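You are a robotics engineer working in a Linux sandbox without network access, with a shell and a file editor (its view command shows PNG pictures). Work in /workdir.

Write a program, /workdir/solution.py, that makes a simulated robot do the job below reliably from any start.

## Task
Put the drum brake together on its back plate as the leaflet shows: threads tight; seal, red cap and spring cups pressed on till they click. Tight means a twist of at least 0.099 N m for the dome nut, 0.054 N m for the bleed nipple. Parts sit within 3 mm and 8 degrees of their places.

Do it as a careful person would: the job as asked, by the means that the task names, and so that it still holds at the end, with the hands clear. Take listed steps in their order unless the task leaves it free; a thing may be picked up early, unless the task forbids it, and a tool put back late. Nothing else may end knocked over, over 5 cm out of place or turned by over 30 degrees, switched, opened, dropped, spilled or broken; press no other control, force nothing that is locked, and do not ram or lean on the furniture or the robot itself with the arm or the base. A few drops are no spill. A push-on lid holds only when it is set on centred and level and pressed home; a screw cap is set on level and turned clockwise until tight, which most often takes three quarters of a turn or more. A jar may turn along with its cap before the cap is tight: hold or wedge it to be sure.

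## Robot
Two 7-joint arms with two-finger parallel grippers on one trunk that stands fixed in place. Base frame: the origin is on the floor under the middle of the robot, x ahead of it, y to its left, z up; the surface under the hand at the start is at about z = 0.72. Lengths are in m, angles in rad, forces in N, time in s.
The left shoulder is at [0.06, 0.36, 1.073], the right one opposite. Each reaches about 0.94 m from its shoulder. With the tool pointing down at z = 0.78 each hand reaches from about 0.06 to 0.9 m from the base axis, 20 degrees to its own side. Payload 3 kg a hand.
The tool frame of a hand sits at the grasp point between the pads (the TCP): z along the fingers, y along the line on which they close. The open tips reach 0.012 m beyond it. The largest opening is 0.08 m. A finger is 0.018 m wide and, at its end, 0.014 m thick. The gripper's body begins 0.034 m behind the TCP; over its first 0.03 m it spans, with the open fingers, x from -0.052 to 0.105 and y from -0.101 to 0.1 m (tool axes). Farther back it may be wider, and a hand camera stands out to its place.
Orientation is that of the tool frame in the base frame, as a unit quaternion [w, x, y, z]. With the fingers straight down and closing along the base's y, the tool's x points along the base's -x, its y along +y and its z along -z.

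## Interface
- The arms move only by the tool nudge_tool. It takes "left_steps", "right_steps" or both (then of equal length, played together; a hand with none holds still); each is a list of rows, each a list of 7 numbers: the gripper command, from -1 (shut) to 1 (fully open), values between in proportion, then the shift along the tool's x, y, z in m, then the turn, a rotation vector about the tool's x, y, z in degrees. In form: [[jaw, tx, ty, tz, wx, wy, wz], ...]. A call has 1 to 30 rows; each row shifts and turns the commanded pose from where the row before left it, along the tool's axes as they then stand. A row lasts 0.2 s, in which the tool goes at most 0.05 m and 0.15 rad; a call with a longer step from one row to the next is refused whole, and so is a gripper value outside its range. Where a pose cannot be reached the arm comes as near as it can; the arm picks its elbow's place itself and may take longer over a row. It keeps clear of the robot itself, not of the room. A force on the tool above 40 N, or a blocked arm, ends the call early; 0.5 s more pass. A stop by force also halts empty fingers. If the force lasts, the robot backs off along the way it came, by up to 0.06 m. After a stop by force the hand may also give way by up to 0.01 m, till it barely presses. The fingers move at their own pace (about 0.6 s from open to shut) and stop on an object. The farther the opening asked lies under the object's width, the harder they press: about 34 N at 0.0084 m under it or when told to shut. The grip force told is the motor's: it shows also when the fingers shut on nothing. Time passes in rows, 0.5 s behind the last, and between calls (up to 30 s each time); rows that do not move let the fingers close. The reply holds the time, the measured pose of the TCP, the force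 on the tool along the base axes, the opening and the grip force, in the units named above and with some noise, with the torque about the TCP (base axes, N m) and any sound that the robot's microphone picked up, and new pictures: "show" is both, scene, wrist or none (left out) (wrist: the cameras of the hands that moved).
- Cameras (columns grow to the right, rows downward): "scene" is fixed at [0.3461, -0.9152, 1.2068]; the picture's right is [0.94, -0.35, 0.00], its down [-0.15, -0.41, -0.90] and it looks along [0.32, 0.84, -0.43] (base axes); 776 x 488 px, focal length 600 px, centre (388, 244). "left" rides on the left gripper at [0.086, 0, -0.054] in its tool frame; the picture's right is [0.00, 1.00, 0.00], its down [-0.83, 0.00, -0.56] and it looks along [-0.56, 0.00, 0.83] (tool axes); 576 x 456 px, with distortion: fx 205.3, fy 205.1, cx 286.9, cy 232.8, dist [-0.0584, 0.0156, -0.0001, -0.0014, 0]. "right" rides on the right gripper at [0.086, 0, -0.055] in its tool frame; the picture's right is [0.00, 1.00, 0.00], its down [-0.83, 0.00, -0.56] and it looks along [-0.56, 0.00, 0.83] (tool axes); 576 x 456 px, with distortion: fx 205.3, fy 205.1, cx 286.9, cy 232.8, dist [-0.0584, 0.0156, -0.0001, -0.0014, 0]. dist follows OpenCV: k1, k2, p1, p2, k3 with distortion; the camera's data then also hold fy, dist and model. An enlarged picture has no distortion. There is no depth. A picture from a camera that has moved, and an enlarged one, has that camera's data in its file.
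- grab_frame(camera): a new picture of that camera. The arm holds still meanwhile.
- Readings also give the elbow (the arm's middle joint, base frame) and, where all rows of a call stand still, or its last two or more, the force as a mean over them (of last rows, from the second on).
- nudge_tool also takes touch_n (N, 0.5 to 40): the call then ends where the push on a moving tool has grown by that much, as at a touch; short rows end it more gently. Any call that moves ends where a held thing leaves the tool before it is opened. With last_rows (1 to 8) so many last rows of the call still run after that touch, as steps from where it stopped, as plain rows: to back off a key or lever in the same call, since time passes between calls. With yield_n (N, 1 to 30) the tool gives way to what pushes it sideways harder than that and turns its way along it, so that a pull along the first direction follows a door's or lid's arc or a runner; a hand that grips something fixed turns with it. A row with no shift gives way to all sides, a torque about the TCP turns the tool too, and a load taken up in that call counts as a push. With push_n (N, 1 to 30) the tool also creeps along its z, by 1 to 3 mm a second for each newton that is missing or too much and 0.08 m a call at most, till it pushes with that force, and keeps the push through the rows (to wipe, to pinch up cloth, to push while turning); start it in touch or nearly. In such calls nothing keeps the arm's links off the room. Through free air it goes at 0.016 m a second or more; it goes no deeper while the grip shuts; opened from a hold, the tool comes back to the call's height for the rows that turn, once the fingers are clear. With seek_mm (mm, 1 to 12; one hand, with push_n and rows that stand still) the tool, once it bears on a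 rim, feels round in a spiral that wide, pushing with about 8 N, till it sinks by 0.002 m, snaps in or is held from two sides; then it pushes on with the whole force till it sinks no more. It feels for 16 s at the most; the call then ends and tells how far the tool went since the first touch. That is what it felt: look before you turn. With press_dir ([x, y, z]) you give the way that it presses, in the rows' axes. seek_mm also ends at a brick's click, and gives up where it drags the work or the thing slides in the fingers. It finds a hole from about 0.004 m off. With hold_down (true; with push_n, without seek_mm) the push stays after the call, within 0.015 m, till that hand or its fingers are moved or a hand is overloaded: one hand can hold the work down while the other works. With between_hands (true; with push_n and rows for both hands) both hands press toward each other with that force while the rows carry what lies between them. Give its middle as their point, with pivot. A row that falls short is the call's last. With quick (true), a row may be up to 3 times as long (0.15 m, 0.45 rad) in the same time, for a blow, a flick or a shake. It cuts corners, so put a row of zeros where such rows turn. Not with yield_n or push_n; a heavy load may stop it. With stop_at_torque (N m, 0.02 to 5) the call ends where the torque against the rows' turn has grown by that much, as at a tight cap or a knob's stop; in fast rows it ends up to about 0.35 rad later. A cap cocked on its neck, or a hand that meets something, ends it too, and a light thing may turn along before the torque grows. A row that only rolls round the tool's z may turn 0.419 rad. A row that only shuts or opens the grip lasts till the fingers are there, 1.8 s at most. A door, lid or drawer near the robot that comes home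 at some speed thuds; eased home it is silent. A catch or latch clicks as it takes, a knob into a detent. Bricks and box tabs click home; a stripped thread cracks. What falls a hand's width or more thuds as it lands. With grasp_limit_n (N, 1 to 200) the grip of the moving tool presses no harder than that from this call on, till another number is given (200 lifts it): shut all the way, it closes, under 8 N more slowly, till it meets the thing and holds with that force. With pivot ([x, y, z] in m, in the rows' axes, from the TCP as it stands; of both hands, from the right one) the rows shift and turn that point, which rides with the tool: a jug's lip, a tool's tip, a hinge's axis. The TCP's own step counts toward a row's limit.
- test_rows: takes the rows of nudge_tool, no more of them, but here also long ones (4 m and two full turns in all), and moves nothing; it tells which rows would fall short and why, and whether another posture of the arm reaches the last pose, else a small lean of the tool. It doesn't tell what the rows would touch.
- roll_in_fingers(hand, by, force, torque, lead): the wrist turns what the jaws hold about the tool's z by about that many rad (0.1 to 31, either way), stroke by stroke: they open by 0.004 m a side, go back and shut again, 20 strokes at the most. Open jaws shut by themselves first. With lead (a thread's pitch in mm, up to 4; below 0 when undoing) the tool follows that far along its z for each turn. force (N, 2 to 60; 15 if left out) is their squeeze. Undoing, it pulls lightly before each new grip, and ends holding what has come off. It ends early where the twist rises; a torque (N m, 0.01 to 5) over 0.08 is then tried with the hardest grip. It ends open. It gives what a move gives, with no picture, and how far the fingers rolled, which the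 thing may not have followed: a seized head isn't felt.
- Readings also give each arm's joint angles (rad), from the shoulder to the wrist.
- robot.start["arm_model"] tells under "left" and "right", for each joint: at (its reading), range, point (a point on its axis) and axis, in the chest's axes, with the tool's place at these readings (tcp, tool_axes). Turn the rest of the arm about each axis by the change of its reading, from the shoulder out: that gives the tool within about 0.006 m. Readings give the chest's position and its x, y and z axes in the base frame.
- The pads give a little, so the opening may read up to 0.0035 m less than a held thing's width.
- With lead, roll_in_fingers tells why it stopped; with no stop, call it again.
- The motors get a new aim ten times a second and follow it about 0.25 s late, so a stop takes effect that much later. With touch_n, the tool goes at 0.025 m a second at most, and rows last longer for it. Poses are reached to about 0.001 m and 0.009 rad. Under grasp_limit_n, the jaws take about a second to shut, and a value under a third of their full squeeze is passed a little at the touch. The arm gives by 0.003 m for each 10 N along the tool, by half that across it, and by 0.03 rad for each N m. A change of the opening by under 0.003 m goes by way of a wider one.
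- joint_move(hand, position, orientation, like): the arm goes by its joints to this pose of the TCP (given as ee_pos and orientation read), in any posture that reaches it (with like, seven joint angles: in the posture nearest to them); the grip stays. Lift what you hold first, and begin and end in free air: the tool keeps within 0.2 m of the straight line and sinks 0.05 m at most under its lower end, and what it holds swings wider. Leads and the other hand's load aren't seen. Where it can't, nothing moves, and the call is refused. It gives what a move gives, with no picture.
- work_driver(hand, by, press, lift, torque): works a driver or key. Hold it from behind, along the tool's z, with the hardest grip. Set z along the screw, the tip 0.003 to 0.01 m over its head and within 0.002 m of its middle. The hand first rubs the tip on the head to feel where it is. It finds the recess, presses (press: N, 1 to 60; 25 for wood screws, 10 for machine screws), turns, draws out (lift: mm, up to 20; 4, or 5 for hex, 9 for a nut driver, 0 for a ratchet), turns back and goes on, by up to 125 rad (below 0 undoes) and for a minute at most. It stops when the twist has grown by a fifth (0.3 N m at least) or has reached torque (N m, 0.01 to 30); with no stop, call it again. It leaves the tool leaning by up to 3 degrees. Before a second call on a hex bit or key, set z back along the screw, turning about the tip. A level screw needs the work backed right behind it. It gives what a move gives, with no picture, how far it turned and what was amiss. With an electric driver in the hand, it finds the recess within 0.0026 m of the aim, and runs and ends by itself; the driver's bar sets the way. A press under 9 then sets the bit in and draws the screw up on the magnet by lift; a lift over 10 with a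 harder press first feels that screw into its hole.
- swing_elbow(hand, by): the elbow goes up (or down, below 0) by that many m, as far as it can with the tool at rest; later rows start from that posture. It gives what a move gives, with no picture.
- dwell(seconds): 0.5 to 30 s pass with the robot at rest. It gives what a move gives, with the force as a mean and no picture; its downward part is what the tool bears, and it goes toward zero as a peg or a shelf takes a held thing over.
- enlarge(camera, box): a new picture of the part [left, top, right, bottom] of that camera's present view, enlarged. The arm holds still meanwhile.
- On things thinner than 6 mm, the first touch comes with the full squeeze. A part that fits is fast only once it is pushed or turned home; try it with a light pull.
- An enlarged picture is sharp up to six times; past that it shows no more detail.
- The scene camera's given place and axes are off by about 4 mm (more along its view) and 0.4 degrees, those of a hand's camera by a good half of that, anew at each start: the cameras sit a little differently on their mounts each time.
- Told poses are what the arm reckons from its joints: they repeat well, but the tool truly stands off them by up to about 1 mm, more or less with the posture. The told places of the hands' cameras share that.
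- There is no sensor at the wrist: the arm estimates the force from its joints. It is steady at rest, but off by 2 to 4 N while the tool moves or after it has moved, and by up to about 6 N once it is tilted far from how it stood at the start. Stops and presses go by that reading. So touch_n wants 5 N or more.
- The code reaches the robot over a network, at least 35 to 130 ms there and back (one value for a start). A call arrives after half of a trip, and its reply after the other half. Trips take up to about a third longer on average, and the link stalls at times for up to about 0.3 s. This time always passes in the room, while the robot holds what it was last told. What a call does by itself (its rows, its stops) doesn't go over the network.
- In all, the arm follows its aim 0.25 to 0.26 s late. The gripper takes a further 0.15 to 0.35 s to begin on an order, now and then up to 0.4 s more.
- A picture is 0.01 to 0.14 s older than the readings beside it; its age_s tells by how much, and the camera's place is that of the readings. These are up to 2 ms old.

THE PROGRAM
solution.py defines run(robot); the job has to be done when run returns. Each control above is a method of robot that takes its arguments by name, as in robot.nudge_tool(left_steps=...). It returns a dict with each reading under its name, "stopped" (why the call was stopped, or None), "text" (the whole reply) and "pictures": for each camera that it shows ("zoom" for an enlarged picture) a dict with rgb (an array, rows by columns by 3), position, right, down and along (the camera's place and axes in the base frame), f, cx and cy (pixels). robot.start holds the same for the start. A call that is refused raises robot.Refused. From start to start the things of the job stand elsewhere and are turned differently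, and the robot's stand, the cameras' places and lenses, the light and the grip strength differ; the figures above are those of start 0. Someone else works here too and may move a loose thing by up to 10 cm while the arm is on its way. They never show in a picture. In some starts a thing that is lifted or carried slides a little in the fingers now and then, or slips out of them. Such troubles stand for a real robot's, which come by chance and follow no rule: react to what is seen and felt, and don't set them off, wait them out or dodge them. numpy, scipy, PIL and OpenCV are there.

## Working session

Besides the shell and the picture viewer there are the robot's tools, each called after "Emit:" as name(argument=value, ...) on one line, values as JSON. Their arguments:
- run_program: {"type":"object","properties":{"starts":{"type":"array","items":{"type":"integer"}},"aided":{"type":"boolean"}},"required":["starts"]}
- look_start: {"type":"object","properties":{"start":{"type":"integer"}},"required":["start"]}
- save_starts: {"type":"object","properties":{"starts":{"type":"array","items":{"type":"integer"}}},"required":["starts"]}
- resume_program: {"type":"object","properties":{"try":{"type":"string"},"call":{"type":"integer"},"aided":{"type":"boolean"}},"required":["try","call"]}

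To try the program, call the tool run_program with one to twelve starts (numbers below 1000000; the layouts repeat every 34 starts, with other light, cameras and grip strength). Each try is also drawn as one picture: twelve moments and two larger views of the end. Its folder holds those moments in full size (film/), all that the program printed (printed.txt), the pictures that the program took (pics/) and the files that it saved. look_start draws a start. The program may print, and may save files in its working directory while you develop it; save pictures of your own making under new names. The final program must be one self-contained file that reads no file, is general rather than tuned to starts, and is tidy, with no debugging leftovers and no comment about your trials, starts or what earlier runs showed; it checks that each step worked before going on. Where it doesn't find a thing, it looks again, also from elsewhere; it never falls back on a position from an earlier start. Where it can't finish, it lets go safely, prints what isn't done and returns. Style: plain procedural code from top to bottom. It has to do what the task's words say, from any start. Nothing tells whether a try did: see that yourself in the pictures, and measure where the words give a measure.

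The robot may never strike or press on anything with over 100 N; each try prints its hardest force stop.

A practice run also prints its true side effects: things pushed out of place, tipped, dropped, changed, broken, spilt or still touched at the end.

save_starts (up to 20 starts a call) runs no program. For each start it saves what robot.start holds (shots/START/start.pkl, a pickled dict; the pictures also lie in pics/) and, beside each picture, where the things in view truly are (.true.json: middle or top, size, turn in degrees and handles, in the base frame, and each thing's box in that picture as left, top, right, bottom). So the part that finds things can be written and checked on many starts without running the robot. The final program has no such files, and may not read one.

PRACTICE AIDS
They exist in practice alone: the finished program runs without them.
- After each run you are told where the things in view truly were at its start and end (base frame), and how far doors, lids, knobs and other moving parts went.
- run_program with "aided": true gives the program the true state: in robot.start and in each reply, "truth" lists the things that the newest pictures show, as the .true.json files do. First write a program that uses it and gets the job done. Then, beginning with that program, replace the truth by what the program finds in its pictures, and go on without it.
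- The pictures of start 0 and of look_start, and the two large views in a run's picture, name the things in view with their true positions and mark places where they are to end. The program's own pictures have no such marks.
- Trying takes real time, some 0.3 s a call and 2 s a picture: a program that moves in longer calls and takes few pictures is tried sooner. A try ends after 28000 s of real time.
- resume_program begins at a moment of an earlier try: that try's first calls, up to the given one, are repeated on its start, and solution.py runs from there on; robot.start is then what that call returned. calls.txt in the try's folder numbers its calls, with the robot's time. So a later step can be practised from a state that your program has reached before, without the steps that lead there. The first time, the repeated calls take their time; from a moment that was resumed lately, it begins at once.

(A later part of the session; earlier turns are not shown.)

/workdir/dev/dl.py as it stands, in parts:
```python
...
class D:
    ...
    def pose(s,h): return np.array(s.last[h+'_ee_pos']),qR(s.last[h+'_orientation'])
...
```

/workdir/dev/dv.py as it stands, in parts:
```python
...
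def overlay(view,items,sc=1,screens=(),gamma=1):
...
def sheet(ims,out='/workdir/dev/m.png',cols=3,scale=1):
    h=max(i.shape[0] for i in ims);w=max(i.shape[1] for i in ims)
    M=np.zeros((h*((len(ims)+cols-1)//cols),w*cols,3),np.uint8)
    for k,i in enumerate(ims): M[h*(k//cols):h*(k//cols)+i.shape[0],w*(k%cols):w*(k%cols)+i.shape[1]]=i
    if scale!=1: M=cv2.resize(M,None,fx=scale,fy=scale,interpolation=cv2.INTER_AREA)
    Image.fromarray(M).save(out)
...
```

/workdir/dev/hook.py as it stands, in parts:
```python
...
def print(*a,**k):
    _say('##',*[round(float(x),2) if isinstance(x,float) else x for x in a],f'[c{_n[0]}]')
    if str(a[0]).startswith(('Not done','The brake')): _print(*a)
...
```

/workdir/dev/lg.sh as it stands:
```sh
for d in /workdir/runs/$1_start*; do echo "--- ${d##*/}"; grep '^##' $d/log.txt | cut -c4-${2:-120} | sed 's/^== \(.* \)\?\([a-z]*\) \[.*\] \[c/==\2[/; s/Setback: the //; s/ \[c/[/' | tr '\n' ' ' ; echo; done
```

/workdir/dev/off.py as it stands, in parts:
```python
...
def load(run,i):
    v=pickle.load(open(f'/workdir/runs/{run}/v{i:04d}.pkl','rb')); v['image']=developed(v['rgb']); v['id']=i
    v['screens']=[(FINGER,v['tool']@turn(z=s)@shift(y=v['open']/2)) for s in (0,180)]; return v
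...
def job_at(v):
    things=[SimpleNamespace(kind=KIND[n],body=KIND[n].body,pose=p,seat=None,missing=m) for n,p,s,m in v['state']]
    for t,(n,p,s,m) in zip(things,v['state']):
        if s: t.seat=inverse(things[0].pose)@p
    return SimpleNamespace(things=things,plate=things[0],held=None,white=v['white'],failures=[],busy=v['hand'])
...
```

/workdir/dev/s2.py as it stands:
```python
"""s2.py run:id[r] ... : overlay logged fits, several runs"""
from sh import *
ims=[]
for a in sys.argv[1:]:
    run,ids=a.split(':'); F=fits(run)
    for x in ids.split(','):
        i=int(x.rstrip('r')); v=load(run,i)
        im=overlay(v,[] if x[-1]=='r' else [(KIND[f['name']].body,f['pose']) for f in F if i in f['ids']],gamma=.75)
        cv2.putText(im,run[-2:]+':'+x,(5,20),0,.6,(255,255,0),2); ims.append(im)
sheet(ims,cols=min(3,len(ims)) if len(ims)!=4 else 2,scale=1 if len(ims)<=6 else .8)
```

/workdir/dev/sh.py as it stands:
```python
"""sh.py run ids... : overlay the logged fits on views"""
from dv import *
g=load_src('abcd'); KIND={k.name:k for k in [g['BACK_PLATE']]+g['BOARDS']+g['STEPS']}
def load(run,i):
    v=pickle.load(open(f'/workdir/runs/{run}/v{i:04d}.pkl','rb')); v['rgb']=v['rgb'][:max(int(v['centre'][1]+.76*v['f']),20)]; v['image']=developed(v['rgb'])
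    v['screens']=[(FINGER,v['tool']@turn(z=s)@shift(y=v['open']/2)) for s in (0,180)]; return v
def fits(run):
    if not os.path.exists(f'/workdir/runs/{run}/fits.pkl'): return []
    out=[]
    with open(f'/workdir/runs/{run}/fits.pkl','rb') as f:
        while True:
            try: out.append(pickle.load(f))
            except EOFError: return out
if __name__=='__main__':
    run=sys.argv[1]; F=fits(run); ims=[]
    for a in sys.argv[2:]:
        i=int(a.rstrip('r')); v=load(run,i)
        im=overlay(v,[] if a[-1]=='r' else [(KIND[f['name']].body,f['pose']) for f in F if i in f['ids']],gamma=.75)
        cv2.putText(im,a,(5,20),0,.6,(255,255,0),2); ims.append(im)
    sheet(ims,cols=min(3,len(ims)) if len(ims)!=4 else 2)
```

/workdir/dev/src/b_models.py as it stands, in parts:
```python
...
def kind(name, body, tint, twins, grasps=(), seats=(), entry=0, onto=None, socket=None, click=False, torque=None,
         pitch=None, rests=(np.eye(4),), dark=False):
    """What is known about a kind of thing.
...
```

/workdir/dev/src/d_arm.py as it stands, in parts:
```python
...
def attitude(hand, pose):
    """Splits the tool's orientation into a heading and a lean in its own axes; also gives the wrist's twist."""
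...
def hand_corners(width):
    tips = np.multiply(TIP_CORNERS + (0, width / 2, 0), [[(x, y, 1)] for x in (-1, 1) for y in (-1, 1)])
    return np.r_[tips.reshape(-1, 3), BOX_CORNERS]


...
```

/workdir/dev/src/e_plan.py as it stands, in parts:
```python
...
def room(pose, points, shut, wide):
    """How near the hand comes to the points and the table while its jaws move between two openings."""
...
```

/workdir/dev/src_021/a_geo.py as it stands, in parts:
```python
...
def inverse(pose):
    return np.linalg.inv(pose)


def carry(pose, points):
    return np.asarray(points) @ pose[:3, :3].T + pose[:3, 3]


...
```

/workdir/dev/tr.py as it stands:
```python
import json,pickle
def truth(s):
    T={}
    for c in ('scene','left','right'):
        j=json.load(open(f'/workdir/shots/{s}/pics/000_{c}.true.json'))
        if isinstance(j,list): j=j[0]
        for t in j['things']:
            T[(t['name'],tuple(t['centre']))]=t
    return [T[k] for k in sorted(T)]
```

Emit:
run_program(starts=[35,36,37,40,43,44,45,46,48,51,52,53])

```text
start 35: the program ran to its end; ended at 1608 s after 710 calls; force stops 0; side effects: none; picture: runs/022_start35/film.png
truly, at the start (base frame, m): brake back plate middle [0.7, 0.08, 0.75], turned -90.0 degrees; brake shoe middle [0.608, 0.497, 0.744], turned 97.0 degrees; steady spring middle [0.488, -0.204, 0.727], turned -135.0 degrees; brake shoe middle [0.608, 0.373, 0.744], turned -77.0 degrees; steady spring middle [0.628, -0.144, 0.736], turned -95.0 degrees; adjuster strut middle [0.689, 0.212, 0.731], turned 5.0 degrees; anchor link middle [0.655, -0.283, 0.741], turned -90.0 degrees; wheel cylinder middle [0.7, -0.056, 0.742], turned -169.0 degrees; dome nut middle [0.486, 0.058, 0.728], turned -155.0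 degrees; spring cup middle [0.595, -0.231, 0.739], turned -90.0 degrees; dome nut middle [0.672, -0.148, 0.737], turned 36.0 degrees; spring cup middle [0.595, -0.293, 0.739], turned -90.0 degrees; bleed nipple middle [0.508, -0.116, 0.731], turned 171.0 degrees; dust cap middle [0.708, -0.363, 0.727], turned 35.0 degrees; hub seal middle [0.826, -0.26, 0.726], turned 44.0 degrees; shoe board middle [0.618, 0.41, 0.731], turned -83.0 degrees
truly, at the end (base frame, m): brake back plate middle [0.612, 0.053, 0.75], turned -90.0 degrees; brake shoe middle [0.61, 0.099, 0.757], turned 90.0 degrees; steady spring middle [0.612, -0.014, 0.766], turned -125.0 degrees; brake shoe middle [0.609, 0.006, 0.757], turned -91.0 degrees; steady spring middle [0.612, 0.12, 0.766], turned -64.0 degrees; adjuster strut middle [0.646, 0.052, 0.763], turned 89.0 degrees; anchor link middle [0.549, 0.053, 0.761], turned -91.0 degrees; wheel cylinder middle [0.676, 0.053, 0.756], turned -91.0 degrees; dome nut middle [0.549, 0.074, 0.771], turned 99.0 degrees; spring cup middle [0.612, 0.119, 0.777], turned -63.0 degrees; dome nut middle [0.549, 0.032, 0.771], turned -83.0 degrees; spring cup middle [0.612, -0.013, 0.777], turned -66.0 degrees; bleed nipple middle [0.676, 0.053, 0.785], turned -67.0 degrees; dust cap middle [0.676, 0.053, 0.794], turned 75.0 degrees; hub seal middle [0.612, 0.053, 0.753], turned 55.0 degrees; shoe board middle [0.618, 0.41, 0.731], turned -83.0 degrees
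The brake is put together.

start 36: the program ran to its end; ended at 1988 s after 893 calls; force stops 0; side effects: none; picture: runs/022_start36/film.png
truly, at the start (base frame, m): brake back plate middle [0.824, -0.027, 0.75], turned 78.0 degrees; brake shoe middle [0.632, 0.342, 0.744], turned 87.0 degrees; steady spring middle [0.77, -0.219, 0.727], turned -42.0 degrees; brake shoe middle [0.627, 0.25, 0.744], turned -93.0 degrees; steady spring middle [0.524, -0.082, 0.727], turned 111.0 degrees; adjuster strut middle [0.589, 0.132, 0.738], turned -107.0 degrees; anchor link middle [0.655, -0.383, 0.741], turned -90.0 degrees; wheel cylinder middle [0.531, -0.457, 0.742], turned -58.0 degrees; dome nut middle [0.592, -0.084, 0.728], turned 32.0 degrees; spring cup middle [0.595, -0.331, 0.739], turned -90.0 degrees; dome nut middle [0.645, -0.117, 0.728], turned -60.0 degrees; spring cup middle [0.595, -0.393, 0.739], turned -90.0 degrees; bleed nipple middle [0.669, -0.329, 0.74], turned -155.0 degrees; dust cap middle [0.524, -0.386, 0.727], turned -63.0 degrees; hub seal middle [0.531, -0.152, 0.726], turned 57.0 degrees; spring board middle [0.655, -0.3, 0.729], turned -90.0 degrees
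truly, at the end (base frame, m): brake back plate middle [0.636, -0.026, 0.75], turned 76.0 degrees; brake shoe middle [0.628, -0.072, 0.757], turned -104.0 degrees; steady spring middle [0.653, 0.037, 0.766], turned 10.0 degrees; brake shoe middle [0.651, 0.018, 0.757], turned 75.0 degrees; steady spring middle [0.621, -0.089, 0.766], turned 150.0 degrees; adjuster strut middle [0.604, -0.018, 0.763], turned -104.0 degrees; anchor link middle [0.698, -0.041, 0.761], turned 76.0 degrees; wheel cylinder middle [0.574, -0.011, 0.756], turned -106.0 degrees; dome nut middle [0.692, -0.062, 0.771], turned 30.0 degrees; spring cup middle [0.62, -0.09, 0.777], turned -61.0 degrees; dome nut middle [0.703, -0.021, 0.771], turned 147.0 degrees; spring cup middle [0.653, 0.038, 0.777], turned -91.0 degrees; bleed nipple middle [0.574, -0.011, 0.785], turned 38.0 degrees; dust cap middle [0.574, -0.011, 0.794], turned -25.0 degrees; hub seal middle [0.636, -0.026, 0.753], turned 58.0 degrees; spring board middle [0.655, -0.3, 0.729], turned -90.0 degrees
The brake is put together.

start 37: the simulator could not run this start; take another

start 40: the program did not end by itself; ended at 250 s after 96 calls; force stops 0; side effects: none; picture: runs/022_start40/film.png
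truly, at the start (base frame, m): brake back plate middle [0.773, -0.04, 0.75], turned 91.0 degrees; brake shoe middle [0.592, 0.407, 0.744], turned 106.0 degrees; steady spring middle [0.744, -0.334, 0.736], turned 179.0 degrees; brake shoe middle [0.617, 0.319, 0.744], turned -74.0 degrees; steady spring middle [0.411, -0.44, 0.727], turned -38.0 degrees; adjuster strut middle [0.563, 0.209, 0.74], turned -118.0 degrees; anchor link middle [0.655, -0.383, 0.741], turned -90.0 degrees; wheel cylinder middle [0.696, -0.255, 0.751], turned 78.0 degrees; dome nut middle [0.595, -0.055, 0.728], turned -15.0 degrees; spring cup middle [0.595, -0.331, 0.739], turned -90.0 degrees; dome nut middle [0.658, -0.501, 0.728], turned -97.0 degrees; spring cup middle [0.595, -0.393, 0.739], turned -90.0 degrees; bleed nipple middle [0.543, -0.189, 0.731], turned -146.0 degrees; dust cap middle [0.526, -0.269, 0.727], turned 142.0 degrees; hub seal middle [0.495, -0.381, 0.726], turned -69.0 degrees; shoe board middle [0.616, 0.323, 0.731], turned -74.0 degrees
truly, at the end (base frame, m): brake back plate middle [0.773, -0.04, 0.75], turned 91.0 degrees; brake shoe middle [0.592, 0.407, 0.744], turned 106.0 degrees; steady spring middle [0.744, -0.334, 0.736], turned 179.0 degrees; brake shoe middle [0.617, 0.319, 0.744], turned -74.0 degrees; steady spring middle [0.411, -0.44, 0.727], turned -38.0 degrees; adjuster strut middle [0.563, 0.209, 0.74], turned -118.0 degrees; anchor link middle [0.655, -0.383, 0.741], turned -90.0 degrees; wheel cylinder middle [0.696, -0.255, 0.751], turned 78.0 degrees; dome nut middle [0.595, -0.055, 0.728], turned -15.0 degrees; spring cup middle [0.595, -0.331, 0.739], turned -90.0 degrees; dome nut middle [0.658, -0.501, 0.728], turned -97.0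 degrees; spring cup middle [0.595, -0.393, 0.739], turned -90.0 degrees; bleed nipple middle [0.543, -0.189, 0.731], turned -146.0 degrees; dust cap middle [0.526, -0.269, 0.727], turned 142.0 degrees; hub seal middle [0.495, -0.381, 0.726], turned -69.0 degrees; spring board middle [0.655, -0.3, 0.729], turned -90.0 degrees

start 43: the program ran to its end; ended at 2310 s after 1043 calls; force stops 0; side effects: none; picture: runs/022_start43/film.png
truly, at the start (base frame, m): brake back plate middle [0.768, 0.055, 0.75], turned 6.0 degrees; brake shoe middle [0.52, 0.48, 0.744], turned 110.0 degrees; steady spring middle [0.548, -0.134, 0.736], turned -173.0 degrees; brake shoe middle [0.499, 0.352, 0.744], turned -75.0 degrees; steady spring middle [0.84, -0.076, 0.727], turned -18.0 degrees; adjuster strut middle [0.635, 0.298, 0.745], turned -76.0 degrees; anchor link middle [0.605, -0.283, 0.741], turned -90.0 degrees; wheel cylinder middle [0.663, -0.353, 0.742], turned -96.0 degrees; dome nut middle [0.396, -0.076, 0.728], turned 162.0 degrees; spring cup middle [0.545, -0.231, 0.739], turned -90.0 degrees; dome nut middle [0.376, -0.279, 0.728], turned -150.0 degrees; spring cup middle [0.545, -0.293, 0.739], turned -90.0 degrees; bleed nipple middle [0.706, -0.229, 0.731], turned 123.0 degrees; dust cap middle [0.568, -0.363, 0.727], turned -133.0 degrees; hub seal middle [0.438, 0.039, 0.726], turned 18.0 degrees; spring board middle [0.605, -0.2, 0.729], turned -90.0 degrees
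truly, at the end (base frame, m): brake back plate middle [0.618, 0.037, 0.75], turned 7.0 degrees; brake shoe middle [0.573, 0.029, 0.757], turned -172.0 degrees; steady spring middle [0.551, 0.03, 0.766], turned 119.0 degrees; brake shoe middle [0.664, 0.041, 0.757], turned 7.0 degrees; steady spring middle [0.685, 0.047, 0.766], turned -43.0 degrees; adjuster strut middle [0.614, 0.071, 0.763], turned -172.0 degrees; anchor link middle [0.627, -0.025, 0.761], turned 7.0 degrees; wheel cylinder middle [0.61, 0.101, 0.756], turned -174.0 degrees; dome nut middle [0.606, -0.028, 0.771], turned -37.0 degrees; spring cup middle [0.553, 0.029, 0.777], turned -71.0 degrees; dome nut middle [0.647, -0.023, 0.771], turned 77.0 degrees; spring cup middle [0.684, 0.046, 0.777], turned -62.0 degrees; bleed nipple middle [0.61, 0.101, 0.785], turned -29.0 degrees; dust cap middle [0.61, 0.101, 0.794], turned -121.0 degrees; hub seal middle [0.618, 0.037, 0.753], turned 9.0 degrees; shoe board middle [0.549, 0.397, 0.731], turned -70.0 degrees
The brake is put together.

start 44: the program ran to its end; ended at 1795 s after 810 calls; force stops 0; side effects: none; picture: runs/022_start44/film.png
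truly, at the start (base frame, m): brake back plate middle [0.621, 0.154, 0.75], turned -176.0 degrees; brake shoe middle [0.578, 0.53, 0.744], turned 92.0 degrees; steady spring middle [0.481, -0.063, 0.727], turned 40.0 degrees; brake shoe middle [0.582, 0.438, 0.744], turned -88.0 degrees; steady spring middle [0.398, -0.24, 0.727], turned 150.0 degrees; adjuster strut middle [0.512, 0.338, 0.744], turned 178.0 degrees; anchor link middle [0.605, -0.233, 0.741], turned -90.0 degrees; wheel cylinder middle [0.637, -0.144, 0.751], turned 67.0 degrees; dome nut middle [0.618, 0.015, 0.728], turned -178.0 degrees; spring cup middle [0.545, -0.181, 0.739], turned -90.0 degrees; dome nut middle [0.816, 0.097, 0.728], turned 120.0 degrees; spring cup middle [0.545, -0.243, 0.739], turned -90.0 degrees; bleed nipple middle [0.449, -0.259, 0.731], turned -57.0 degrees; dust cap middle [0.488, -0.131, 0.727], turned 70.0 degrees; hub seal middle [0.775, -0.027, 0.726], turned 89.0 degrees; shoe board middle [0.581, 0.442, 0.731], turned -88.0 degrees
truly, at the end (base frame, m): brake back plate middle [0.543, 0.124, 0.75], turned -174.0 degrees; brake shoe middle [0.589, 0.13, 0.757], turned 6.0 degrees; steady spring middle [0.608, 0.131, 0.766], turned 129.0 degrees; brake shoe middle [0.497, 0.122, 0.757], turned -175.0 degrees; steady spring middle [0.477, 0.117, 0.766], turned -94.0 degrees; adjuster strut middle [0.547, 0.09, 0.763], turned -175.0 degrees; anchor link middle [0.537, 0.186, 0.761], turned -175.0 degrees; wheel cylinder middle [0.55, 0.06, 0.756], turned 4.0 degrees; dome nut middle [0.558, 0.188, 0.771], turned 16.0 degrees; spring cup middle [0.609, 0.13, 0.777], turned -70.0 degrees; dome nut middle [0.516, 0.184, 0.771], turned -46.0 degrees; spring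 cup middle [0.478, 0.117, 0.777], turned -48.0 degrees; bleed nipple middle [0.55, 0.06, 0.785], turned 88.0 degrees; dust cap middle [0.549, 0.06, 0.794], turned 124.0 degrees; hub seal middle [0.543, 0.124, 0.753], turned 132.0 degrees; shoe board middle [0.581, 0.442, 0.731], turned -88.0 degrees
The brake is put together.

start 45: the program did not end by itself; ended at 398 s after 130 calls; force stops 0; side effects: none; picture: runs/022_start45/film.png
truly, at the start (base frame, m): brake back plate middle [0.595, -0.037, 0.75], turned 76.0 degrees; brake shoe middle [0.667, 0.336, 0.744], turned 84.0 degrees; steady spring middle [0.797, 0.076, 0.727], turned 81.0 degrees; brake shoe middle [0.657, 0.245, 0.744], turned -96.0 degrees; steady spring middle [0.888, -0.141, 0.727], turned 147.0 degrees; adjuster strut middle [0.617, 0.14, 0.738], turned -149.0 degrees; anchor link middle [0.705, -0.383, 0.741], turned -90.0 degrees; wheel cylinder middle [0.746, -0.255, 0.751], turned -173.0 degrees; dome nut middle [0.578, -0.257, 0.728], turned 157.0 degrees; spring cup middle [0.645, -0.331, 0.739], turned -90.0 degrees; dome nut middle [0.742, -0.422, 0.737], turned 7.0 degrees; spring cup middle [0.645, -0.393, 0.739], turned -90.0 degrees; bleed nipple middle [0.761, -0.121, 0.731], turned -178.0 degrees; dust cap middle [0.925, -0.347, 0.727], turned -145.0 degrees; hub seal middle [0.777, -0.027, 0.726], turned 86.0 degrees; shoe board middle [0.657, 0.249, 0.731], turned -96.0 degrees
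truly, at the end (base frame, m): brake back plate middle [0.595, -0.037, 0.75], turned 76.0 degrees; brake shoe middle [0.667, 0.336, 0.744], turned 84.0 degrees; steady spring middle [0.797, 0.076, 0.727], turned 81.0 degrees; brake shoe middle [0.657, 0.245, 0.744], turned -96.0 degrees; steady spring middle [0.888, -0.141, 0.727], turned 147.0 degrees; adjuster strut middle [0.617, 0.14, 0.738], turned -149.0 degrees; anchor link middle [0.705, -0.383, 0.741], turned -90.0 degrees; wheel cylinder middle [0.746, -0.255, 0.751], turned -173.0 degrees; dome nut middle [0.578, -0.257, 0.728], turned 157.0 degrees; spring cup middle [0.645, -0.331, 0.739], turned -90.0 degrees; dome nut middle [0.742, -0.422, 0.737], turned 7.0 degrees; spring cup middle [0.645, -0.393, 0.739], turned -90.0 degrees; bleed nipple middle [0.761, -0.121, 0.731], turned -178.0 degrees; dust cap middle [0.925, -0.347, 0.727], turned -145.0 degrees; hub seal middle [0.777, -0.027, 0.726], turned 86.0 degrees; pebble middle [1.011, -0.347, 0.724], turned -13.0 degrees

start 46: the simulator could not run this start; take another

start 48: the program ran to its end; ended at 1812 s after 796 calls; force stops 0; side effects: none; picture: runs/022_start48/film.png
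truly, at the start (base frame, m): brake back plate middle [0.776, 0.099, 0.75], turned -90.0 degrees; brake shoe middle [0.634, 0.478, 0.744], turned 102.0 degrees; steady spring middle [0.525, 0.211, 0.727], turned 111.0 degrees; brake shoe middle [0.653, 0.388, 0.744], turned -78.0 degrees; steady spring middle [0.765, -0.162, 0.736], turned -124.0 degrees; adjuster strut middle [0.652, 0.203, 0.729], turned -5.0 degrees; anchor link middle [0.705, -0.283, 0.741], turned -90.0 degrees; wheel cylinder middle [0.679, -0.372, 0.742], turned -90.0 degrees; dome nut middle [0.778, -0.062, 0.728], turned 141.0 degrees; spring cup middle [0.645, -0.231, 0.739], turned -90.0 degrees; dome nut middle [0.772, -0.381, 0.728], turned 150.0 degrees; spring cup middle [0.645, -0.293, 0.739], turned -90.0 degrees; bleed nipple middle [0.593, -0.083, 0.726], turned 147.0 degrees; dust cap middle [0.56, -0.241, 0.727], turned 24.0 degrees; hub seal middle [0.57, 0.014, 0.726], turned 87.0 degrees; shoe board middle [0.652, 0.392, 0.731], turned -78.0 degrees
truly, at the end (base frame, m): brake back plate middle [0.613, 0.044, 0.75], turned -91.0 degrees; brake shoe middle [0.611, 0.09, 0.757], turned 89.0 degrees; steady spring middle [0.614, 0.11, 0.766], turned 110.0 degrees; brake shoe middle [0.609, -0.002, 0.757], turned -92.0 degrees; steady spring middle [0.612, -0.023, 0.766], turned -87.0 degrees; adjuster strut middle [0.647, 0.043, 0.763], turned -91.0 degrees; anchor link middle [0.549, 0.045, 0.761], turned -91.0 degrees; wheel cylinder middle [0.677, 0.043, 0.756], turned -93.0 degrees; dome nut middle [0.55, 0.066, 0.771], turned -15.0 degrees; spring cup middle [0.614, 0.11, 0.777], turned -92.0 degrees; dome nut middle [0.549, 0.024, 0.771], turned 42.0 degrees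; spring cup middle [0.612, -0.022, 0.777], turned -63.0 degrees; bleed nipple middle [0.677, 0.043, 0.785], turned -70.0 degrees; dust cap middle [0.677, 0.043, 0.794], turned 19.0 degrees; hub seal middle [0.613, 0.044, 0.753], turned 86.0 degrees; shoe board middle [0.652, 0.392, 0.731], turned -78.0 degrees
The brake is put together.

start 51: the program ran to its end; ended at 1717 s after 725 calls; force stops 1, the hardest at 40 N; side effects: none; picture: runs/022_start51/film.png
truly, at the start (base frame, m): brake back plate middle [0.757, -0.061, 0.75], turned -150.0 degrees; brake shoe middle [0.61, 0.323, 0.744], turned 89.0 degrees; steady spring middle [0.5, -0.102, 0.727], turned 122.0 degrees; brake shoe middle [0.609, 0.231, 0.744], turned -91.0 degrees; steady spring middle [0.577, -0.197, 0.727], turned 68.0 degrees; adjuster strut middle [0.632, 0.12, 0.745], turned 0.0 degrees; anchor link middle [0.655, -0.433, 0.741], turned -90.0 degrees; wheel cylinder middle [0.802, -0.262, 0.742], turned 31.0 degrees; dome nut middle [0.716, -0.182, 0.727], turned 71.0 degrees; spring cup middle [0.595, -0.381, 0.739], turned -90.0 degrees; dome nut middle [0.648, -0.216, 0.728], turned 3.0 degrees; spring cup middle [0.595, -0.443, 0.739], turned -90.0 degrees; bleed nipple middle [0.501, -0.239, 0.731], turned 111.0 degrees; dust cap middle [0.529, -0.308, 0.727], turned -73.0 degrees; hub seal middle [0.475, -0.369, 0.726], turned 109.0 degrees; shoe board middle [0.609, 0.235, 0.731], turned -91.0 degrees
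truly, at the end (base frame, m): brake back plate middle [0.63, -0.021, 0.75], turned -152.0 degrees; brake shoe middle [0.669, 0.003, 0.757], turned 29.0 degrees; steady spring middle [0.688, 0.01, 0.766], turned 100.0 degrees; brake shoe middle [0.588, -0.04, 0.757], turned -152.0 degrees; steady spring middle [0.572, -0.053, 0.766], turned 30.0 degrees; adjuster strut middle [0.645, -0.051, 0.763], turned 28.0 degrees; anchor link middle [0.599, 0.034, 0.761], turned -152.0 degrees; wheel cylinder middle [0.66, -0.078, 0.756], turned 26.0 degrees; dome nut middle [0.618, 0.044, 0.771], turned -82.0 degrees; spring cup middle [0.688, 0.01, 0.777], turned -63.0 degrees; dome nut middle [0.581, 0.024, 0.771], turned 155.0 degrees; spring cup middle [0.571, -0.052, 0.777], turned -57.0 degrees; bleed nipple middle [0.66, -0.078, 0.785], turned -69.0 degrees; dust cap middle [0.66, -0.078, 0.794], turned -65.0 degrees; hub seal middle [0.63, -0.021, 0.753], turned 132.0 degrees; spring board middle [0.655, -0.35, 0.729], turned -90.0 degrees
The brake is put together.

start 52: the simulator could not run this start; take another

start 53: the simulator could not run this start; take another
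```

```bash
cd /workdir/dev; free -m; cat /sys/fs/cgroup/memory.max /sys/fs/cgroup/memory.events /sys/fs/cgroup/memory.peak 2>/dev/null; df -h /workdir | tail -1; ls -d ../runs/022*; for s in 40 45 37 46 52 53; do echo "-- $s"; cat ../runs/022_start$s/printed.txt | tail -5; tail -2 ../runs/022_start$s/log.txt | cut -c1-200; ls -l --time-style=full-iso ../runs/022_start$s/log.txt; done; sh lg.sh 022
```

```text
               total        used        free      shared  buff/cache   available
Mem:            3984         442        2812          13         964        3542
Swap:              0           0           0
/dev/vda        252G  6.9G   75G   9% /
../runs/022_start35
../runs/022_start36
../runs/022_start37
../runs/022_start40
../runs/022_start43
../runs/022_start44
../runs/022_start45
../runs/022_start46
../runs/022_start48
../runs/022_start51
../runs/022_start52
../runs/022_start53
-- 40
   exam hub seal v[93, 96] sure 0.79 at [ 495.1 -380.7  726.5] up [-0.  0.  1.] 3.3s
#> found hub seal [ 495.1 -380.7  726. ] up [ 0. -0.  1.] [c96]
-rw-r--r-- 1 agent agent 6093 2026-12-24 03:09:17.019807029 +0000 ../runs/022_start40/log.txt
-- 45
   exam dust cap v[127, 130] sure 0.80 at [ 925.7 -346.1  727.3] up [-0. -0.  1.] 3.4s
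#> found dust cap [ 925.7 -346.1  727. ] up [0. 0. 1.] [c130]
-rw-r--r-- 1 agent agent 9852 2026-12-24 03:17:00.326680566 +0000 ../runs/022_start45/log.txt
-- 37
   exam dust cap v[108, 110] sure 0.79 at [ 669.3 -120.7  726.4] up [ 0. -0.  1.] 3.3s
#> found dust cap [ 669.3 -120.7  727. ] up [-0.  0.  1.] [c110]
-rw-r--r-- 1 agent agent 7191 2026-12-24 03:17:03.550680421 +0000 ../runs/022_start37/log.txt
-- 46
   exam spring cup v[114, 116] sure 0.55 at [ 571.5 -391.7  738.7] up [-0.01  0.    1.  ] 5.9s
#> found spring cup [ 571.5 -391.7  738.7] up [ 0. -0.  1.] [c116]
-rw-r--r-- 1 agent agent 7727 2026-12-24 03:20:10.670672017 +0000 ../runs/022_start46/log.txt
-- 52
   exam dust cap v[114, 116] sure 0.72 at [746.1   1.6 726.5] up [-0.   -0.01  1.  ] 3.3s
#> found dust cap [746.1   1.6 727. ] up [0. 0. 1.] [c116]
-rw-r--r-- 1 agent agent 7972 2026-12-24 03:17:06.498680288 +0000 ../runs/022_start52/log.txt
-- 53
   exam dust cap v[109, 111] sure 0.78 at [836.3 -10.1 726.6] up [ 0. -0.  1.] 3.0s
#> found dust cap [836.3 -10.1 727. ] up [-0.  0.  1.] [c111]
-rw-r--r-- 1 agent agent 7308 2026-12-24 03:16:44.014681298 +0000 ../runs/022_start53/log.txt
--- 022_start35
==seal[170] ==cylinder[194] ==nipple[216] ==cap[295] ==shoe[320] ==shoe[343] ==link[364] ==nut[387] ==nut[498] ==strut[591] ==spring[613] ==spring[638] ==cup[660] ==cup[686] The brake is put together.[710] end cpu 354s sim 1608s 
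--- 022_start36
restand? dome nut[134] dome nut has slipped out.[145] restand? dome nut[162] restood True 2s[180] ==seal[192] ==cylinder[216] ==nipple[239] ==cap[375] ==shoe[399] ==shoe[422] ==link[444] anchor link has slipped out.[456] ==link[470] ==nut[494] restand? dome nut[494] fingers met something on their way to the dome nut.[501] ==nut[508] restand? dome nut[508] fingers met something on their way to the dome nut.[514] ==nut[521] restand? dome nut[521] restood True 3s[542] ==nut[644] ==strut[756] ==spring[788] ==spring[816] steady spring is not on its seat.[837] ==spring[844] ==cup[844] ==cup[867] The brake is put together.[893] end cpu 382s sim 1988s 
--- 022_start37

--- 022_start40

--- 022_start43
==seal[150] hub seal has slipped out.[161] ==seal[176] hub seal has slipped out.[189] ==seal[310] ==cylinder[319] wheel cylinder has slipped out.[330] ==cylinder[440] restand? wheel cylinder[440] restood True 2s[459] ==nipple[487] ==cap[625] ==shoe[653] ==shoe[681] ==link[705] ==nut[728] ==nut[815] ==strut[915] ==spring[937] ==spring[965] ==cup[992] ==cup[1017] The brake is put together.[1043] end cpu 437s sim 2310s 
--- 022_start44
==seal[166] hub seal is not where it should be.[171] ==seal[190] ==cylinder[213] ==nipple[237] ==cap[363] ==shoe[388] ==shoe[411] ==link[433] ==nut[455] ==nut[585] ==strut[695] ==spring[718] ==spring[739] ==cup[761] ==cup[786] The brake is put together.[810] end cpu 351s sim 1795s 
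--- 022_start45

--- 022_start46

--- 022_start48
restand? hub seal[156] restood True 1s[178] ==seal[204] ==cylinder[227] ==nipple[250] restand? bleed nipple[250] fingers met something on their way to the bleed nipple.[256] ==nipple[263] restand? bleed nipple[263] restood False 4s[263] draw_out bleed nipple[263] restand? bleed nipple[276] restood True 7s[295] restand? bleed nipple[295] restood False 12s[295] ==cap[403] ==shoe[427] ==shoe[449] ==link[471] ==nut[495] ==nut[570] ==strut[647] ==spring[670] steady spring is not on its seat.[698] ==spring[718] ==spring[718] ==cup[748] ==cup[772] The brake is put together.[796] end cpu 412s sim 1812s 
--- 022_start51
==seal[154] ==cylinder[176] ==nipple[197] ==cap[292] ==shoe[315] ==shoe[340] ==link[363] ==nut[388] restand? dome nut[388] restood True 3s[408] ==nut[485] restand? dome nut[485] restood False 1s[485] draw_out dome nut[485] restand? dome nut[505] restood True 4s[523] ==strut[601] ==spring[627] ==spring[652] ==cup[676] ==cup[699] The brake is put together.[725] end cpu 367s sim 1717s 
--- 022_start52

--- 022_start53
```

```bash
cd /workdir/dev; cat > lc.sh <<'EOF'
# lc.sh run from to : compact log between calls
awk -v a=$2 -v b=$3 '/^c[0-9]/{n=substr($1,2)+0} n>=a&&n<=b' /workdir/runs/$1/log.txt | sed 's/right_steps/r/;s/left_steps/l/;s/nudge //;s/grasp_limit_n=200/jaw/;s/the force on the tool changed by as much as was asked.*/touch/;s/the torque grew.*/torque/;s/  */ /g;s/\[ /[/g;s/ \]/]/g;s/ [0-9.]*s$//' | cut -c1-${4:-170}
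EOF
sh lc.sh 022_start36 135 147; echo; sh lc.sh 022_start36 494 530
```

```text
c135 t527 l=1 jaw [380.1 499.8 1000.5] F [1.6 -1.7 -1.2] w26.0 M0.260 
c136 t531 r=15 [380.7 -499.9 999.9] F [0. 0.3 1.5] w80.1 
c137 t537 l=27 [591.6 -85.4 758.3] F [1.2 -0.5 -0.3] w26.0 
 fit dome nut v[138] sight met 0.67 step [-0.28 -0.48 0.23 0.26 0. -0.35] at [592.66 -84.7 728.73]
c139 t540 l=2 [592.6 -84.3 755.3] F [1.9 -0.7 2.3] w26.0 M0.180 
c140 t541 l=2 [593. -84.5 752.9] F [2.4 0.5 1.2] w26.0 M0.240 
c141 t543 l=7 touch_n=8 [592.7 -84.6 736.2] F [1.7 -0.3 0.3] w26.0 
c142 t544 l=1 jaw [592.6 -84.7 736.2] F [1.3 -0.3 -0.1] w13.0 M0.240 
 gripped dome nut left width 14 att -88.0 [0. 0. -0.] -3.0 place [-0.03 0. 7.47]
c143 t546 l=6 [592.4 -85.5 758.4] F [1.4 1. -1.8] w13.0 
 fit dome nut v[144] sight_held met 0.62 step [0.02 -0.05 -0.41 0.3 0.13 -0.11] at [592.39 -85.55 750.51]
 fit dome nut v[144] sight_held met 0.63 step [0.02 -0.38 -0.64 0.1 0.12 -0.16] at [592.39 -85.88 750.28]
c145 t550 l=14 [434.4 -104.7 815.8] F [2. -0.8 -1.] w0.0 stopped in row 12 (left hand): the held thing left the tool; the commanded pose is now the measured one
## Setback: the dome nut has slipped out. [c145]
c146 t552 l=1 jaw [434.3 -104.4 816.4] F [1.8 -1.1 -0.4] w6.0 M0.210 
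c147 t554 l=7 [434.6 -103.6 857.1] F [2.4 -0.8 -1.7] w6.0 

c495 t1216 r=1 jaw [697.2 -42.9 796.6] F [-0.4 0.3 0.6] w27.8 M0.020 
c496 t1220 r=17 [531. -108.5 754.2] F [0. -1. 0.8] w27.8 
 fit dome nut v[497] sight met 0.68 step [0.51 0.88 -0.01 0.12 -0.09 -0.16] at [534.19 -102.3 727.05]
c498 t1222 r=2 [531. -107.9 752.4] F [-0.2 -1.1 1.6] w27.8 M0.190 
c499 t1224 r=2 [531.3 -108.6 750.] F [-1.4 -0.1 1.4] w27.8 M0.150 
c500 t1225 r=1 [531.1 -107.2 749.1] F [-0.7 -0.3 1.4] w27.8 M0.140 
c501 t1226 r=6 touch_n=8 [530.8 -106.8 741.6] F [0.4 -0.2 2.4] w27.8 stopped in row 6 (right hand): touch
## Setback: the fingers met something on their way to the dome nut. [c501]
c502 t1228 r=1 jaw [530.5 -107.7 741.7] F [0.3 0.2 0.6] w33.8 M0.300 
c503 t1230 r=7 [531. -107.3 781.1] F [-0.7 0.4 1.9] w33.8 
c504 t1232 r=1 jaw [531. -107.1 781.1] F [-0.5 0. 1.8] w80.1 M0.230 
c505 t1236 r=21 [533.8 -102. 839.6] F [-0.7 0.3 0.1] w80.1 
c507 t1241 r=16 [533.9 -101.9 838.3] F [-0.1 0.7 1.6] w80.1 
 exam dome nut v[506, 508] sure 0.64 at [533.6 -102.9 727.4] up [-0.01 1. -0.02]
#> found dome nut [533.6 -102.9 727.1] up [0. 1. 0.] [c508]
## == dome nut [534. -103. 727.] [c508]
## restand? dome nut [c508]
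c509 t1249 r=1 jaw [533.9 -101.9 838.4] F [-0.1 0.1 1.2] w28.3 M0.110 
c510 t1252 r=13 [530.7 -108.4 754.8] F [-1.1 0.5 2.1] w28.3 
 fit dome nut v[511] sight met 0.67 step [0.23 0.42 0.37 0.18 -0.14 -0.35] at [533.82 -102.46 727.43]
c512 t1254 r=2 [531.1 -107.6 752.] F [-0.2 -0.5 1.8] w28.3 M0.180 
c513 t1255 r=2 [530.8 -107.7 749.7] F [-0.2 -0.1 1.1] w28.3 M0.210 
c514 t1257 r=6 touch_n=8 [531.4 -108.5 740.5] F [-0.3 -0.2 2.4] w28.3 stopped in row 6 (right hand): touch
## Setback: the fingers met something on their way to the dome nut. [c514]
c515 t1259 r=1 jaw [530.6 -108.5 740.6] F [-0.5 -0.1 1.6] w34.3 M0.150 
c516 t1261 r=7 [530.6 -107.9 780.5] F [0.1 -0.5 0.6] w34.3 
c517 t1263 r=1 jaw [530.6 -107.8 780.5] F [0.3 -0.9 0.5] w79.6 M0.150 
c518 t1268 r=22 [534.2 -102.5 837.8] F [-0.5 1.8 0.7] w79.6 
c520 t1272 r=16 [534.1 -101.9 839.8] F [-0.2 0.8 1.] w79.6 
 exam dome nut v[519, 521] sure 0.64 at [533.8 -102.9 727.1] up [-0.01 1. -0.01]
#> found dome nut [533.8 -102.9 727.1] up [0. 1. 0.] [c521]
## == dome nut [534. -103. 727.] [c521]
## restand? dome nut [c521]
c522 t1280 l=1 jaw [378.6 499.2 1002.3] F [2.9 -0.2 -0.7] w28.1 M0.150 
c523 t1285 r=18 [381.4 -501.7 998.1] F [-0.1 0.7 0.2] w79.6 
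c524 t1291 l=28 [532.1 -108.2 754.9] F [1.2 -1.2 0.5] w28.1 
c525 t1293 swing by=0.3 [532. -107.9 754.7] F [1.1 0.8 -1.8] w28.1 M0.420 left hand out of reach, approached as far as the arm can: row 1
 fit dome nut v[526] sight met 0.61 step [-0.55 0.73 -0.3 0.35 -0.19 -0.53] at [533.24 -102.15 726.76]
c527 t1295 l=3 [529.8 -108.3 752.8] F [1.1 0.2 -1.6] w28.1 
c528 t1296 l=2 [529.7 -107.4 750.3] F [0.8 -1. -1.7] w28.1 M0.400 
c529 t1298 l=7 touch_n=8 [530.3 -107.3 735.2] F [0.6 2.3 4.3] w28.1 
c530 t1300 l=1 jaw [530.3 -107.6 735.2] F [0. -0.2 3.9] w14.8 M0.250 
 gripped dome nut left width 16.3 att 61.0 [-0. -30. 0.] 151.0 place [-1.07 -0. 10.42]
```

```bash
cd /workdir/runs; grep -h -E '^c(501|514) ' 022_start36/log.txt; grep -h '^c198 ' 021_start5/log.txt; grep -h 'touch_n' 02[12]*/log.txt | grep stopped | sed 's/.*stopped in row [0-9]* ([a-z ]*)//' | sed 's/[0-9.]\+/N/g' | sort | uniq -c; sed -n '501,502p' 022_start36/calls.txt | cut -c1-900
```

```text
c501 t1226 nudge right_steps=6 touch_n=8 [ 530.8 -106.8  741.6] F [ 0.4 -0.2  2.4] w27.8  stopped in row 6 (right hand): the force on the tool changed by as much as was asked; the commanded pose now lies on the row's line, as far along as the tool got
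c514 t1257 nudge right_steps=6 touch_n=8 [ 531.4 -108.5  740.5] F [-0.3 -0.2  2.4] w28.3  stopped in row 6 (right hand): the force on the tool changed by as much as was asked; the commanded pose now lies on the row's line, as far along as the tool got
c198 t603 nudge right_steps=12 touch_n=6 [682.7  65.8 770.4] F [ 1.6  0.4 -2.3] w25.2 stopped in row 8 (right hand): the force on the tool changed by as much as was asked; the commanded pose now lies on the row's line, as far along as the tool got
    123 : the force on the tool changed by as much as was asked; the commanded pose now lies on the row's line, as far along as the tool got
501 1226.5 s nudge_tool
502 1227.9 s nudge_tool
```

```bash
cd /workdir/dev; cat > t38.py <<'EOF'
import re,glob
import numpy as np
for f in sorted(glob.glob('/workdir/runs/02[12]*/log.txt')):
    L=open(f).read().split('\n'); prev=None; out=[]; name=''
    for l in L:
        if l.startswith('## =='): name=l.split('[')[0].split()[-1]
        m=re.match(r'c(\d+) t\d+ nudge \w+=(\d+) (.*?)\[(.*?)\] F \[(.*?)\]',l)
        if not m: continue
        p=np.array(m[4].split(),float); F=np.array(m[5].split(),float)
        s=re.search(r'stopped in row (\d+)',l)
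        if 'touch_n' in m[3] and s: out.append(f"{name}:{m[3].split('=')[1].strip()}N r{s[1]}/{m[2]} dz{prev[2]-p[2]:.1f} F{F[2]-pF[2]:.0f}")
        prev=p;pF=F
    if out: print(f.split('/')[3],'; '.join(out))
EOF
python3 t38.py
```

```text
021_start0 seal:6N r10/10 dz5.6 F1; cylinder:6N r12/13 dz10.1 F2; nipple:6N r5/9 dz1.5 F-0; cap:6N r13/14 dz10.0 F1; shoe:6N r6/29 dz2.4 F-1; shoe:6N r28/28 dz24.2 F-0; link:6N r14/14 dz11.5 F1; nut:6N r4/11 dz2.0 F-0; nut:6N r3/11 dz1.8 F0; strut:6N r7/13 dz2.7 F3; cup:6N r4/11 dz1.3 F2; cup:6N r9/10 dz6.2 F-1
021_start14 :5N r10/11 dz8.1 F2; seal:6N r9/9 dz6.1 F-0; cylinder:6N r8/13 dz4.2 F0
021_start5 seal:6N r9/9 dz5.6 F-1; cylinder:6N r8/12 dz2.2 F-1; nipple:6N r6/9 dz1.5 F0; cap:6N r14/14 dz9.7 F2; shoe:6N r29/29 dz25.6 F0; shoe:6N r29/29 dz25.8 F1; link:6N r13/14 dz9.4 F1; nut:6N r3/10 dz1.6 F-1; nut:6N r3/10 dz1.1 F0; strut:6N r13/13 dz10.3 F1; spring:6N r24/24 dz20.9 F1; spring:6N r24/24 dz19.9 F-0; cup:6N r11/11 dz6.9 F-1
021_start7 seal:6N r9/9 dz6.0 F-1; nipple:6N r6/10 dz2.0 F0; cap:6N r7/13 dz2.5 F-2; shoe:6N r29/29 dz26.2 F1; shoe:6N r29/29 dz25.5 F1; link:6N r14/14 dz10.5 F0; nut:6N r4/11 dz2.8 F-1; nut:6N r4/11 dz1.9 F-0; strut:5N r11/11 dz8.4 F3; strut:6N r13/13 dz9.4 F3; spring:6N r24/24 dz20.6 F0; spring:6N r24/24 dz19.8 F-2; cup:6N r10/11 dz5.4 F1; cup:6N r10/11 dz6.1 F0
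022_start35 seal:6N r9/9 dz6.1 F-0; cylinder:6N r12/12 dz9.4 F0; nipple:6N r7/10 dz2.3 F-0; cap:6N r13/13 dz9.3 F2; shoe:6N r28/28 dz25.2 F0; shoe:6N r29/29 dz25.8 F2; link:6N r14/14 dz10.4 F0; nut:6N r3/11 dz2.2 F-1; nut:6N r4/10 dz2.0 F-0; spring:6N r24/24 dz20.6 F1; cup:6N r7/11 dz3.5 F2; cup:6N r10/10 dz5.1 F-1
022_start36 :5N r11/11 dz7.2 F1; seal:6N r8/10 dz4.4 F1; cylinder:6N r8/13 dz4.4 F-1; nipple:6N r5/9 dz1.5 F0; cap:6N r14/14 dz9.7 F1; shoe:6N r28/29 dz25.5 F1; nut:8N r6/6 dz7.5 F1; nut:8N r6/6 dz9.2 F1; nut:5N r11/11 dz8.7 F3; nut:6N r6/11 dz2.4 F1; nut:6N r3/11 dz1.7 F0; strut:6N r9/13 dz4.6 F1; spring:6N r23/23 dz18.8 F-0; cup:6N r10/11 dz5.8 F1; cup:6N r11/11 dz5.9 F0
022_start43 seal:5N r8/9 dz3.3 F0; cylinder:5N r10/11 dz7.7 F-0; cylinder:6N r8/13 dz3.3 F0; nipple:6N r7/9 dz2.1 F-0; cap:6N r13/14 dz9.3 F2; shoe:6N r6/28 dz4.2 F-0; shoe:6N r29/29 dz26.7 F-0; link:6N r14/14 dz11.5 F2; nut:6N r4/11 dz2.2 F1; nut:6N r6/11 dz2.6 F0; strut:6N r13/13 dz9.4 F1; spring:6N r24/24 dz22.2 F1; cup:6N r10/11 dz6.3 F2; cup:6N r5/11 dz0.8 F1
022_start44 seal:6N r10/10 dz6.4 F-2; cylinder:6N r13/13 dz10.4 F-0; nipple:6N r5/10 dz2.5 F0; cap:6N r14/14 dz10.3 F0; shoe:6N r29/29 dz25.6 F1; shoe:6N r29/29 dz24.6 F1; nut:6N r3/11 dz1.7 F1; nut:6N r4/11 dz1.8 F1; strut:8N r9/9 dz19.5 F-0; strut:6N r13/13 dz9.5 F2; spring:6N r22/24 dz20.8 F-0; cup:6N r5/11 dz2.2 F1; cup:6N r7/11 dz1.7 F0
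022_start48 :5N r11/11 dz8.2 F2; seal:6N r9/9 dz6.1 F-0; nipple:8N r5/5 dz8.6 F-0; nipple:5N r7/9 dz2.0 F0; nipple:5N r11/11 dz8.2 F1; nipple:6N r7/9 dz1.5 F0; shoe:6N r28/28 dz25.0 F-1; shoe:6N r29/29 dz25.7 F0; nut:6N r3/11 dz1.2 F0; nut:6N r3/11 dz1.3 F-2; strut:6N r13/13 dz9.7 F2; spring:6N r24/24 dz20.8 F-0; cup:6N r10/11 dz5.3 F0
022_start51 seal:6N r10/10 dz5.8 F0; nipple:6N r7/9 dz2.0 F1; cap:6N r13/14 dz10.3 F-1; shoe:6N r29/29 dz25.3 F-1; shoe:6N r29/29 dz26.1 F0; link:6N r14/14 dz10.6 F2; nut:5N r11/11 dz9.0 F0; nut:6N r4/10 dz1.1 F-0; nut:5N r9/9 dz2.6 F-0; nut:5N r11/11 dz8.3 F1; nut:6N r8/11 dz1.6 F-0; spring:6N r25/25 dz20.6 F-1; cup:6N r10/10 dz6.5 F1; cup:6N r9/11 dz5.6 F1
```

```bash
cd /workdir/dev; cat > t39.py <<'EOF'
from off import *
run,vid=sys.argv[1],int(sys.argv[2]); pos=np.array(sys.argv[3:6],float)
v=load(run,vid); job=job_at(v); T=v['tool'].copy(); T[:3,3]=pos; print(attitude(v['hand'],T),v['open'])
for t in job.things:
    if t.missing: continue
    P=carry(t.pose,t.body['cloud']); r=room(T,P,v['open'],v['open'])
    if r<5.9:
        L=carry(inverse(T),P); print(t.kind.name,round(r,1),t.pose[:3,3])
print('corners',np.sort(carry(T,hand_corners(v['open']))[:,2])[:30:3])
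sheet([overlay(v,[],gamma=.75)],cols=1)
EOF
python3 t39.py 022_start36 497 530.8 -106.8 741.6;  python3 t39.py 022_start36 511 531.4 -108.5 740.5; python3 s2.py 022_start36:497,511,526; ls ../runs/022_start36/film
```

```text
(np.float64(60.66652799409391), array([ -0.11, -29.87,   0.  ]), np.float64(-12.605190789038033)) 27.799999999999997
steady spring 1.3 [524.55 -82.45 726.92]
dome nut 5.8 [ 533.68 -103.18  727.06]
corners [728.62 728.72 729.03 730.11 730.74 733.36 734.34 736.12 739.43 739.53]
(np.float64(61.15380782732291), array([ -0.06, -30.21,   0.  ]), np.float64(-11.926879539319259)) 28.299999999999997
steady spring 1.8 [524.55 -82.45 726.92]
dome nut 5.8 [ 533.59 -102.88  727.06]
corners [727.54 727.6  727.93 728.37 729.61 732.33 732.52 735.1  738.4  738.44]
00_0s.png
01_36s.png
02_95s.png
03_150s.png
04_253s.png
05_433s.png
06_704s.png
07_964s.png
08_1195s.png
09_1397s.png
10_1716s.png
11_1988s.png
```

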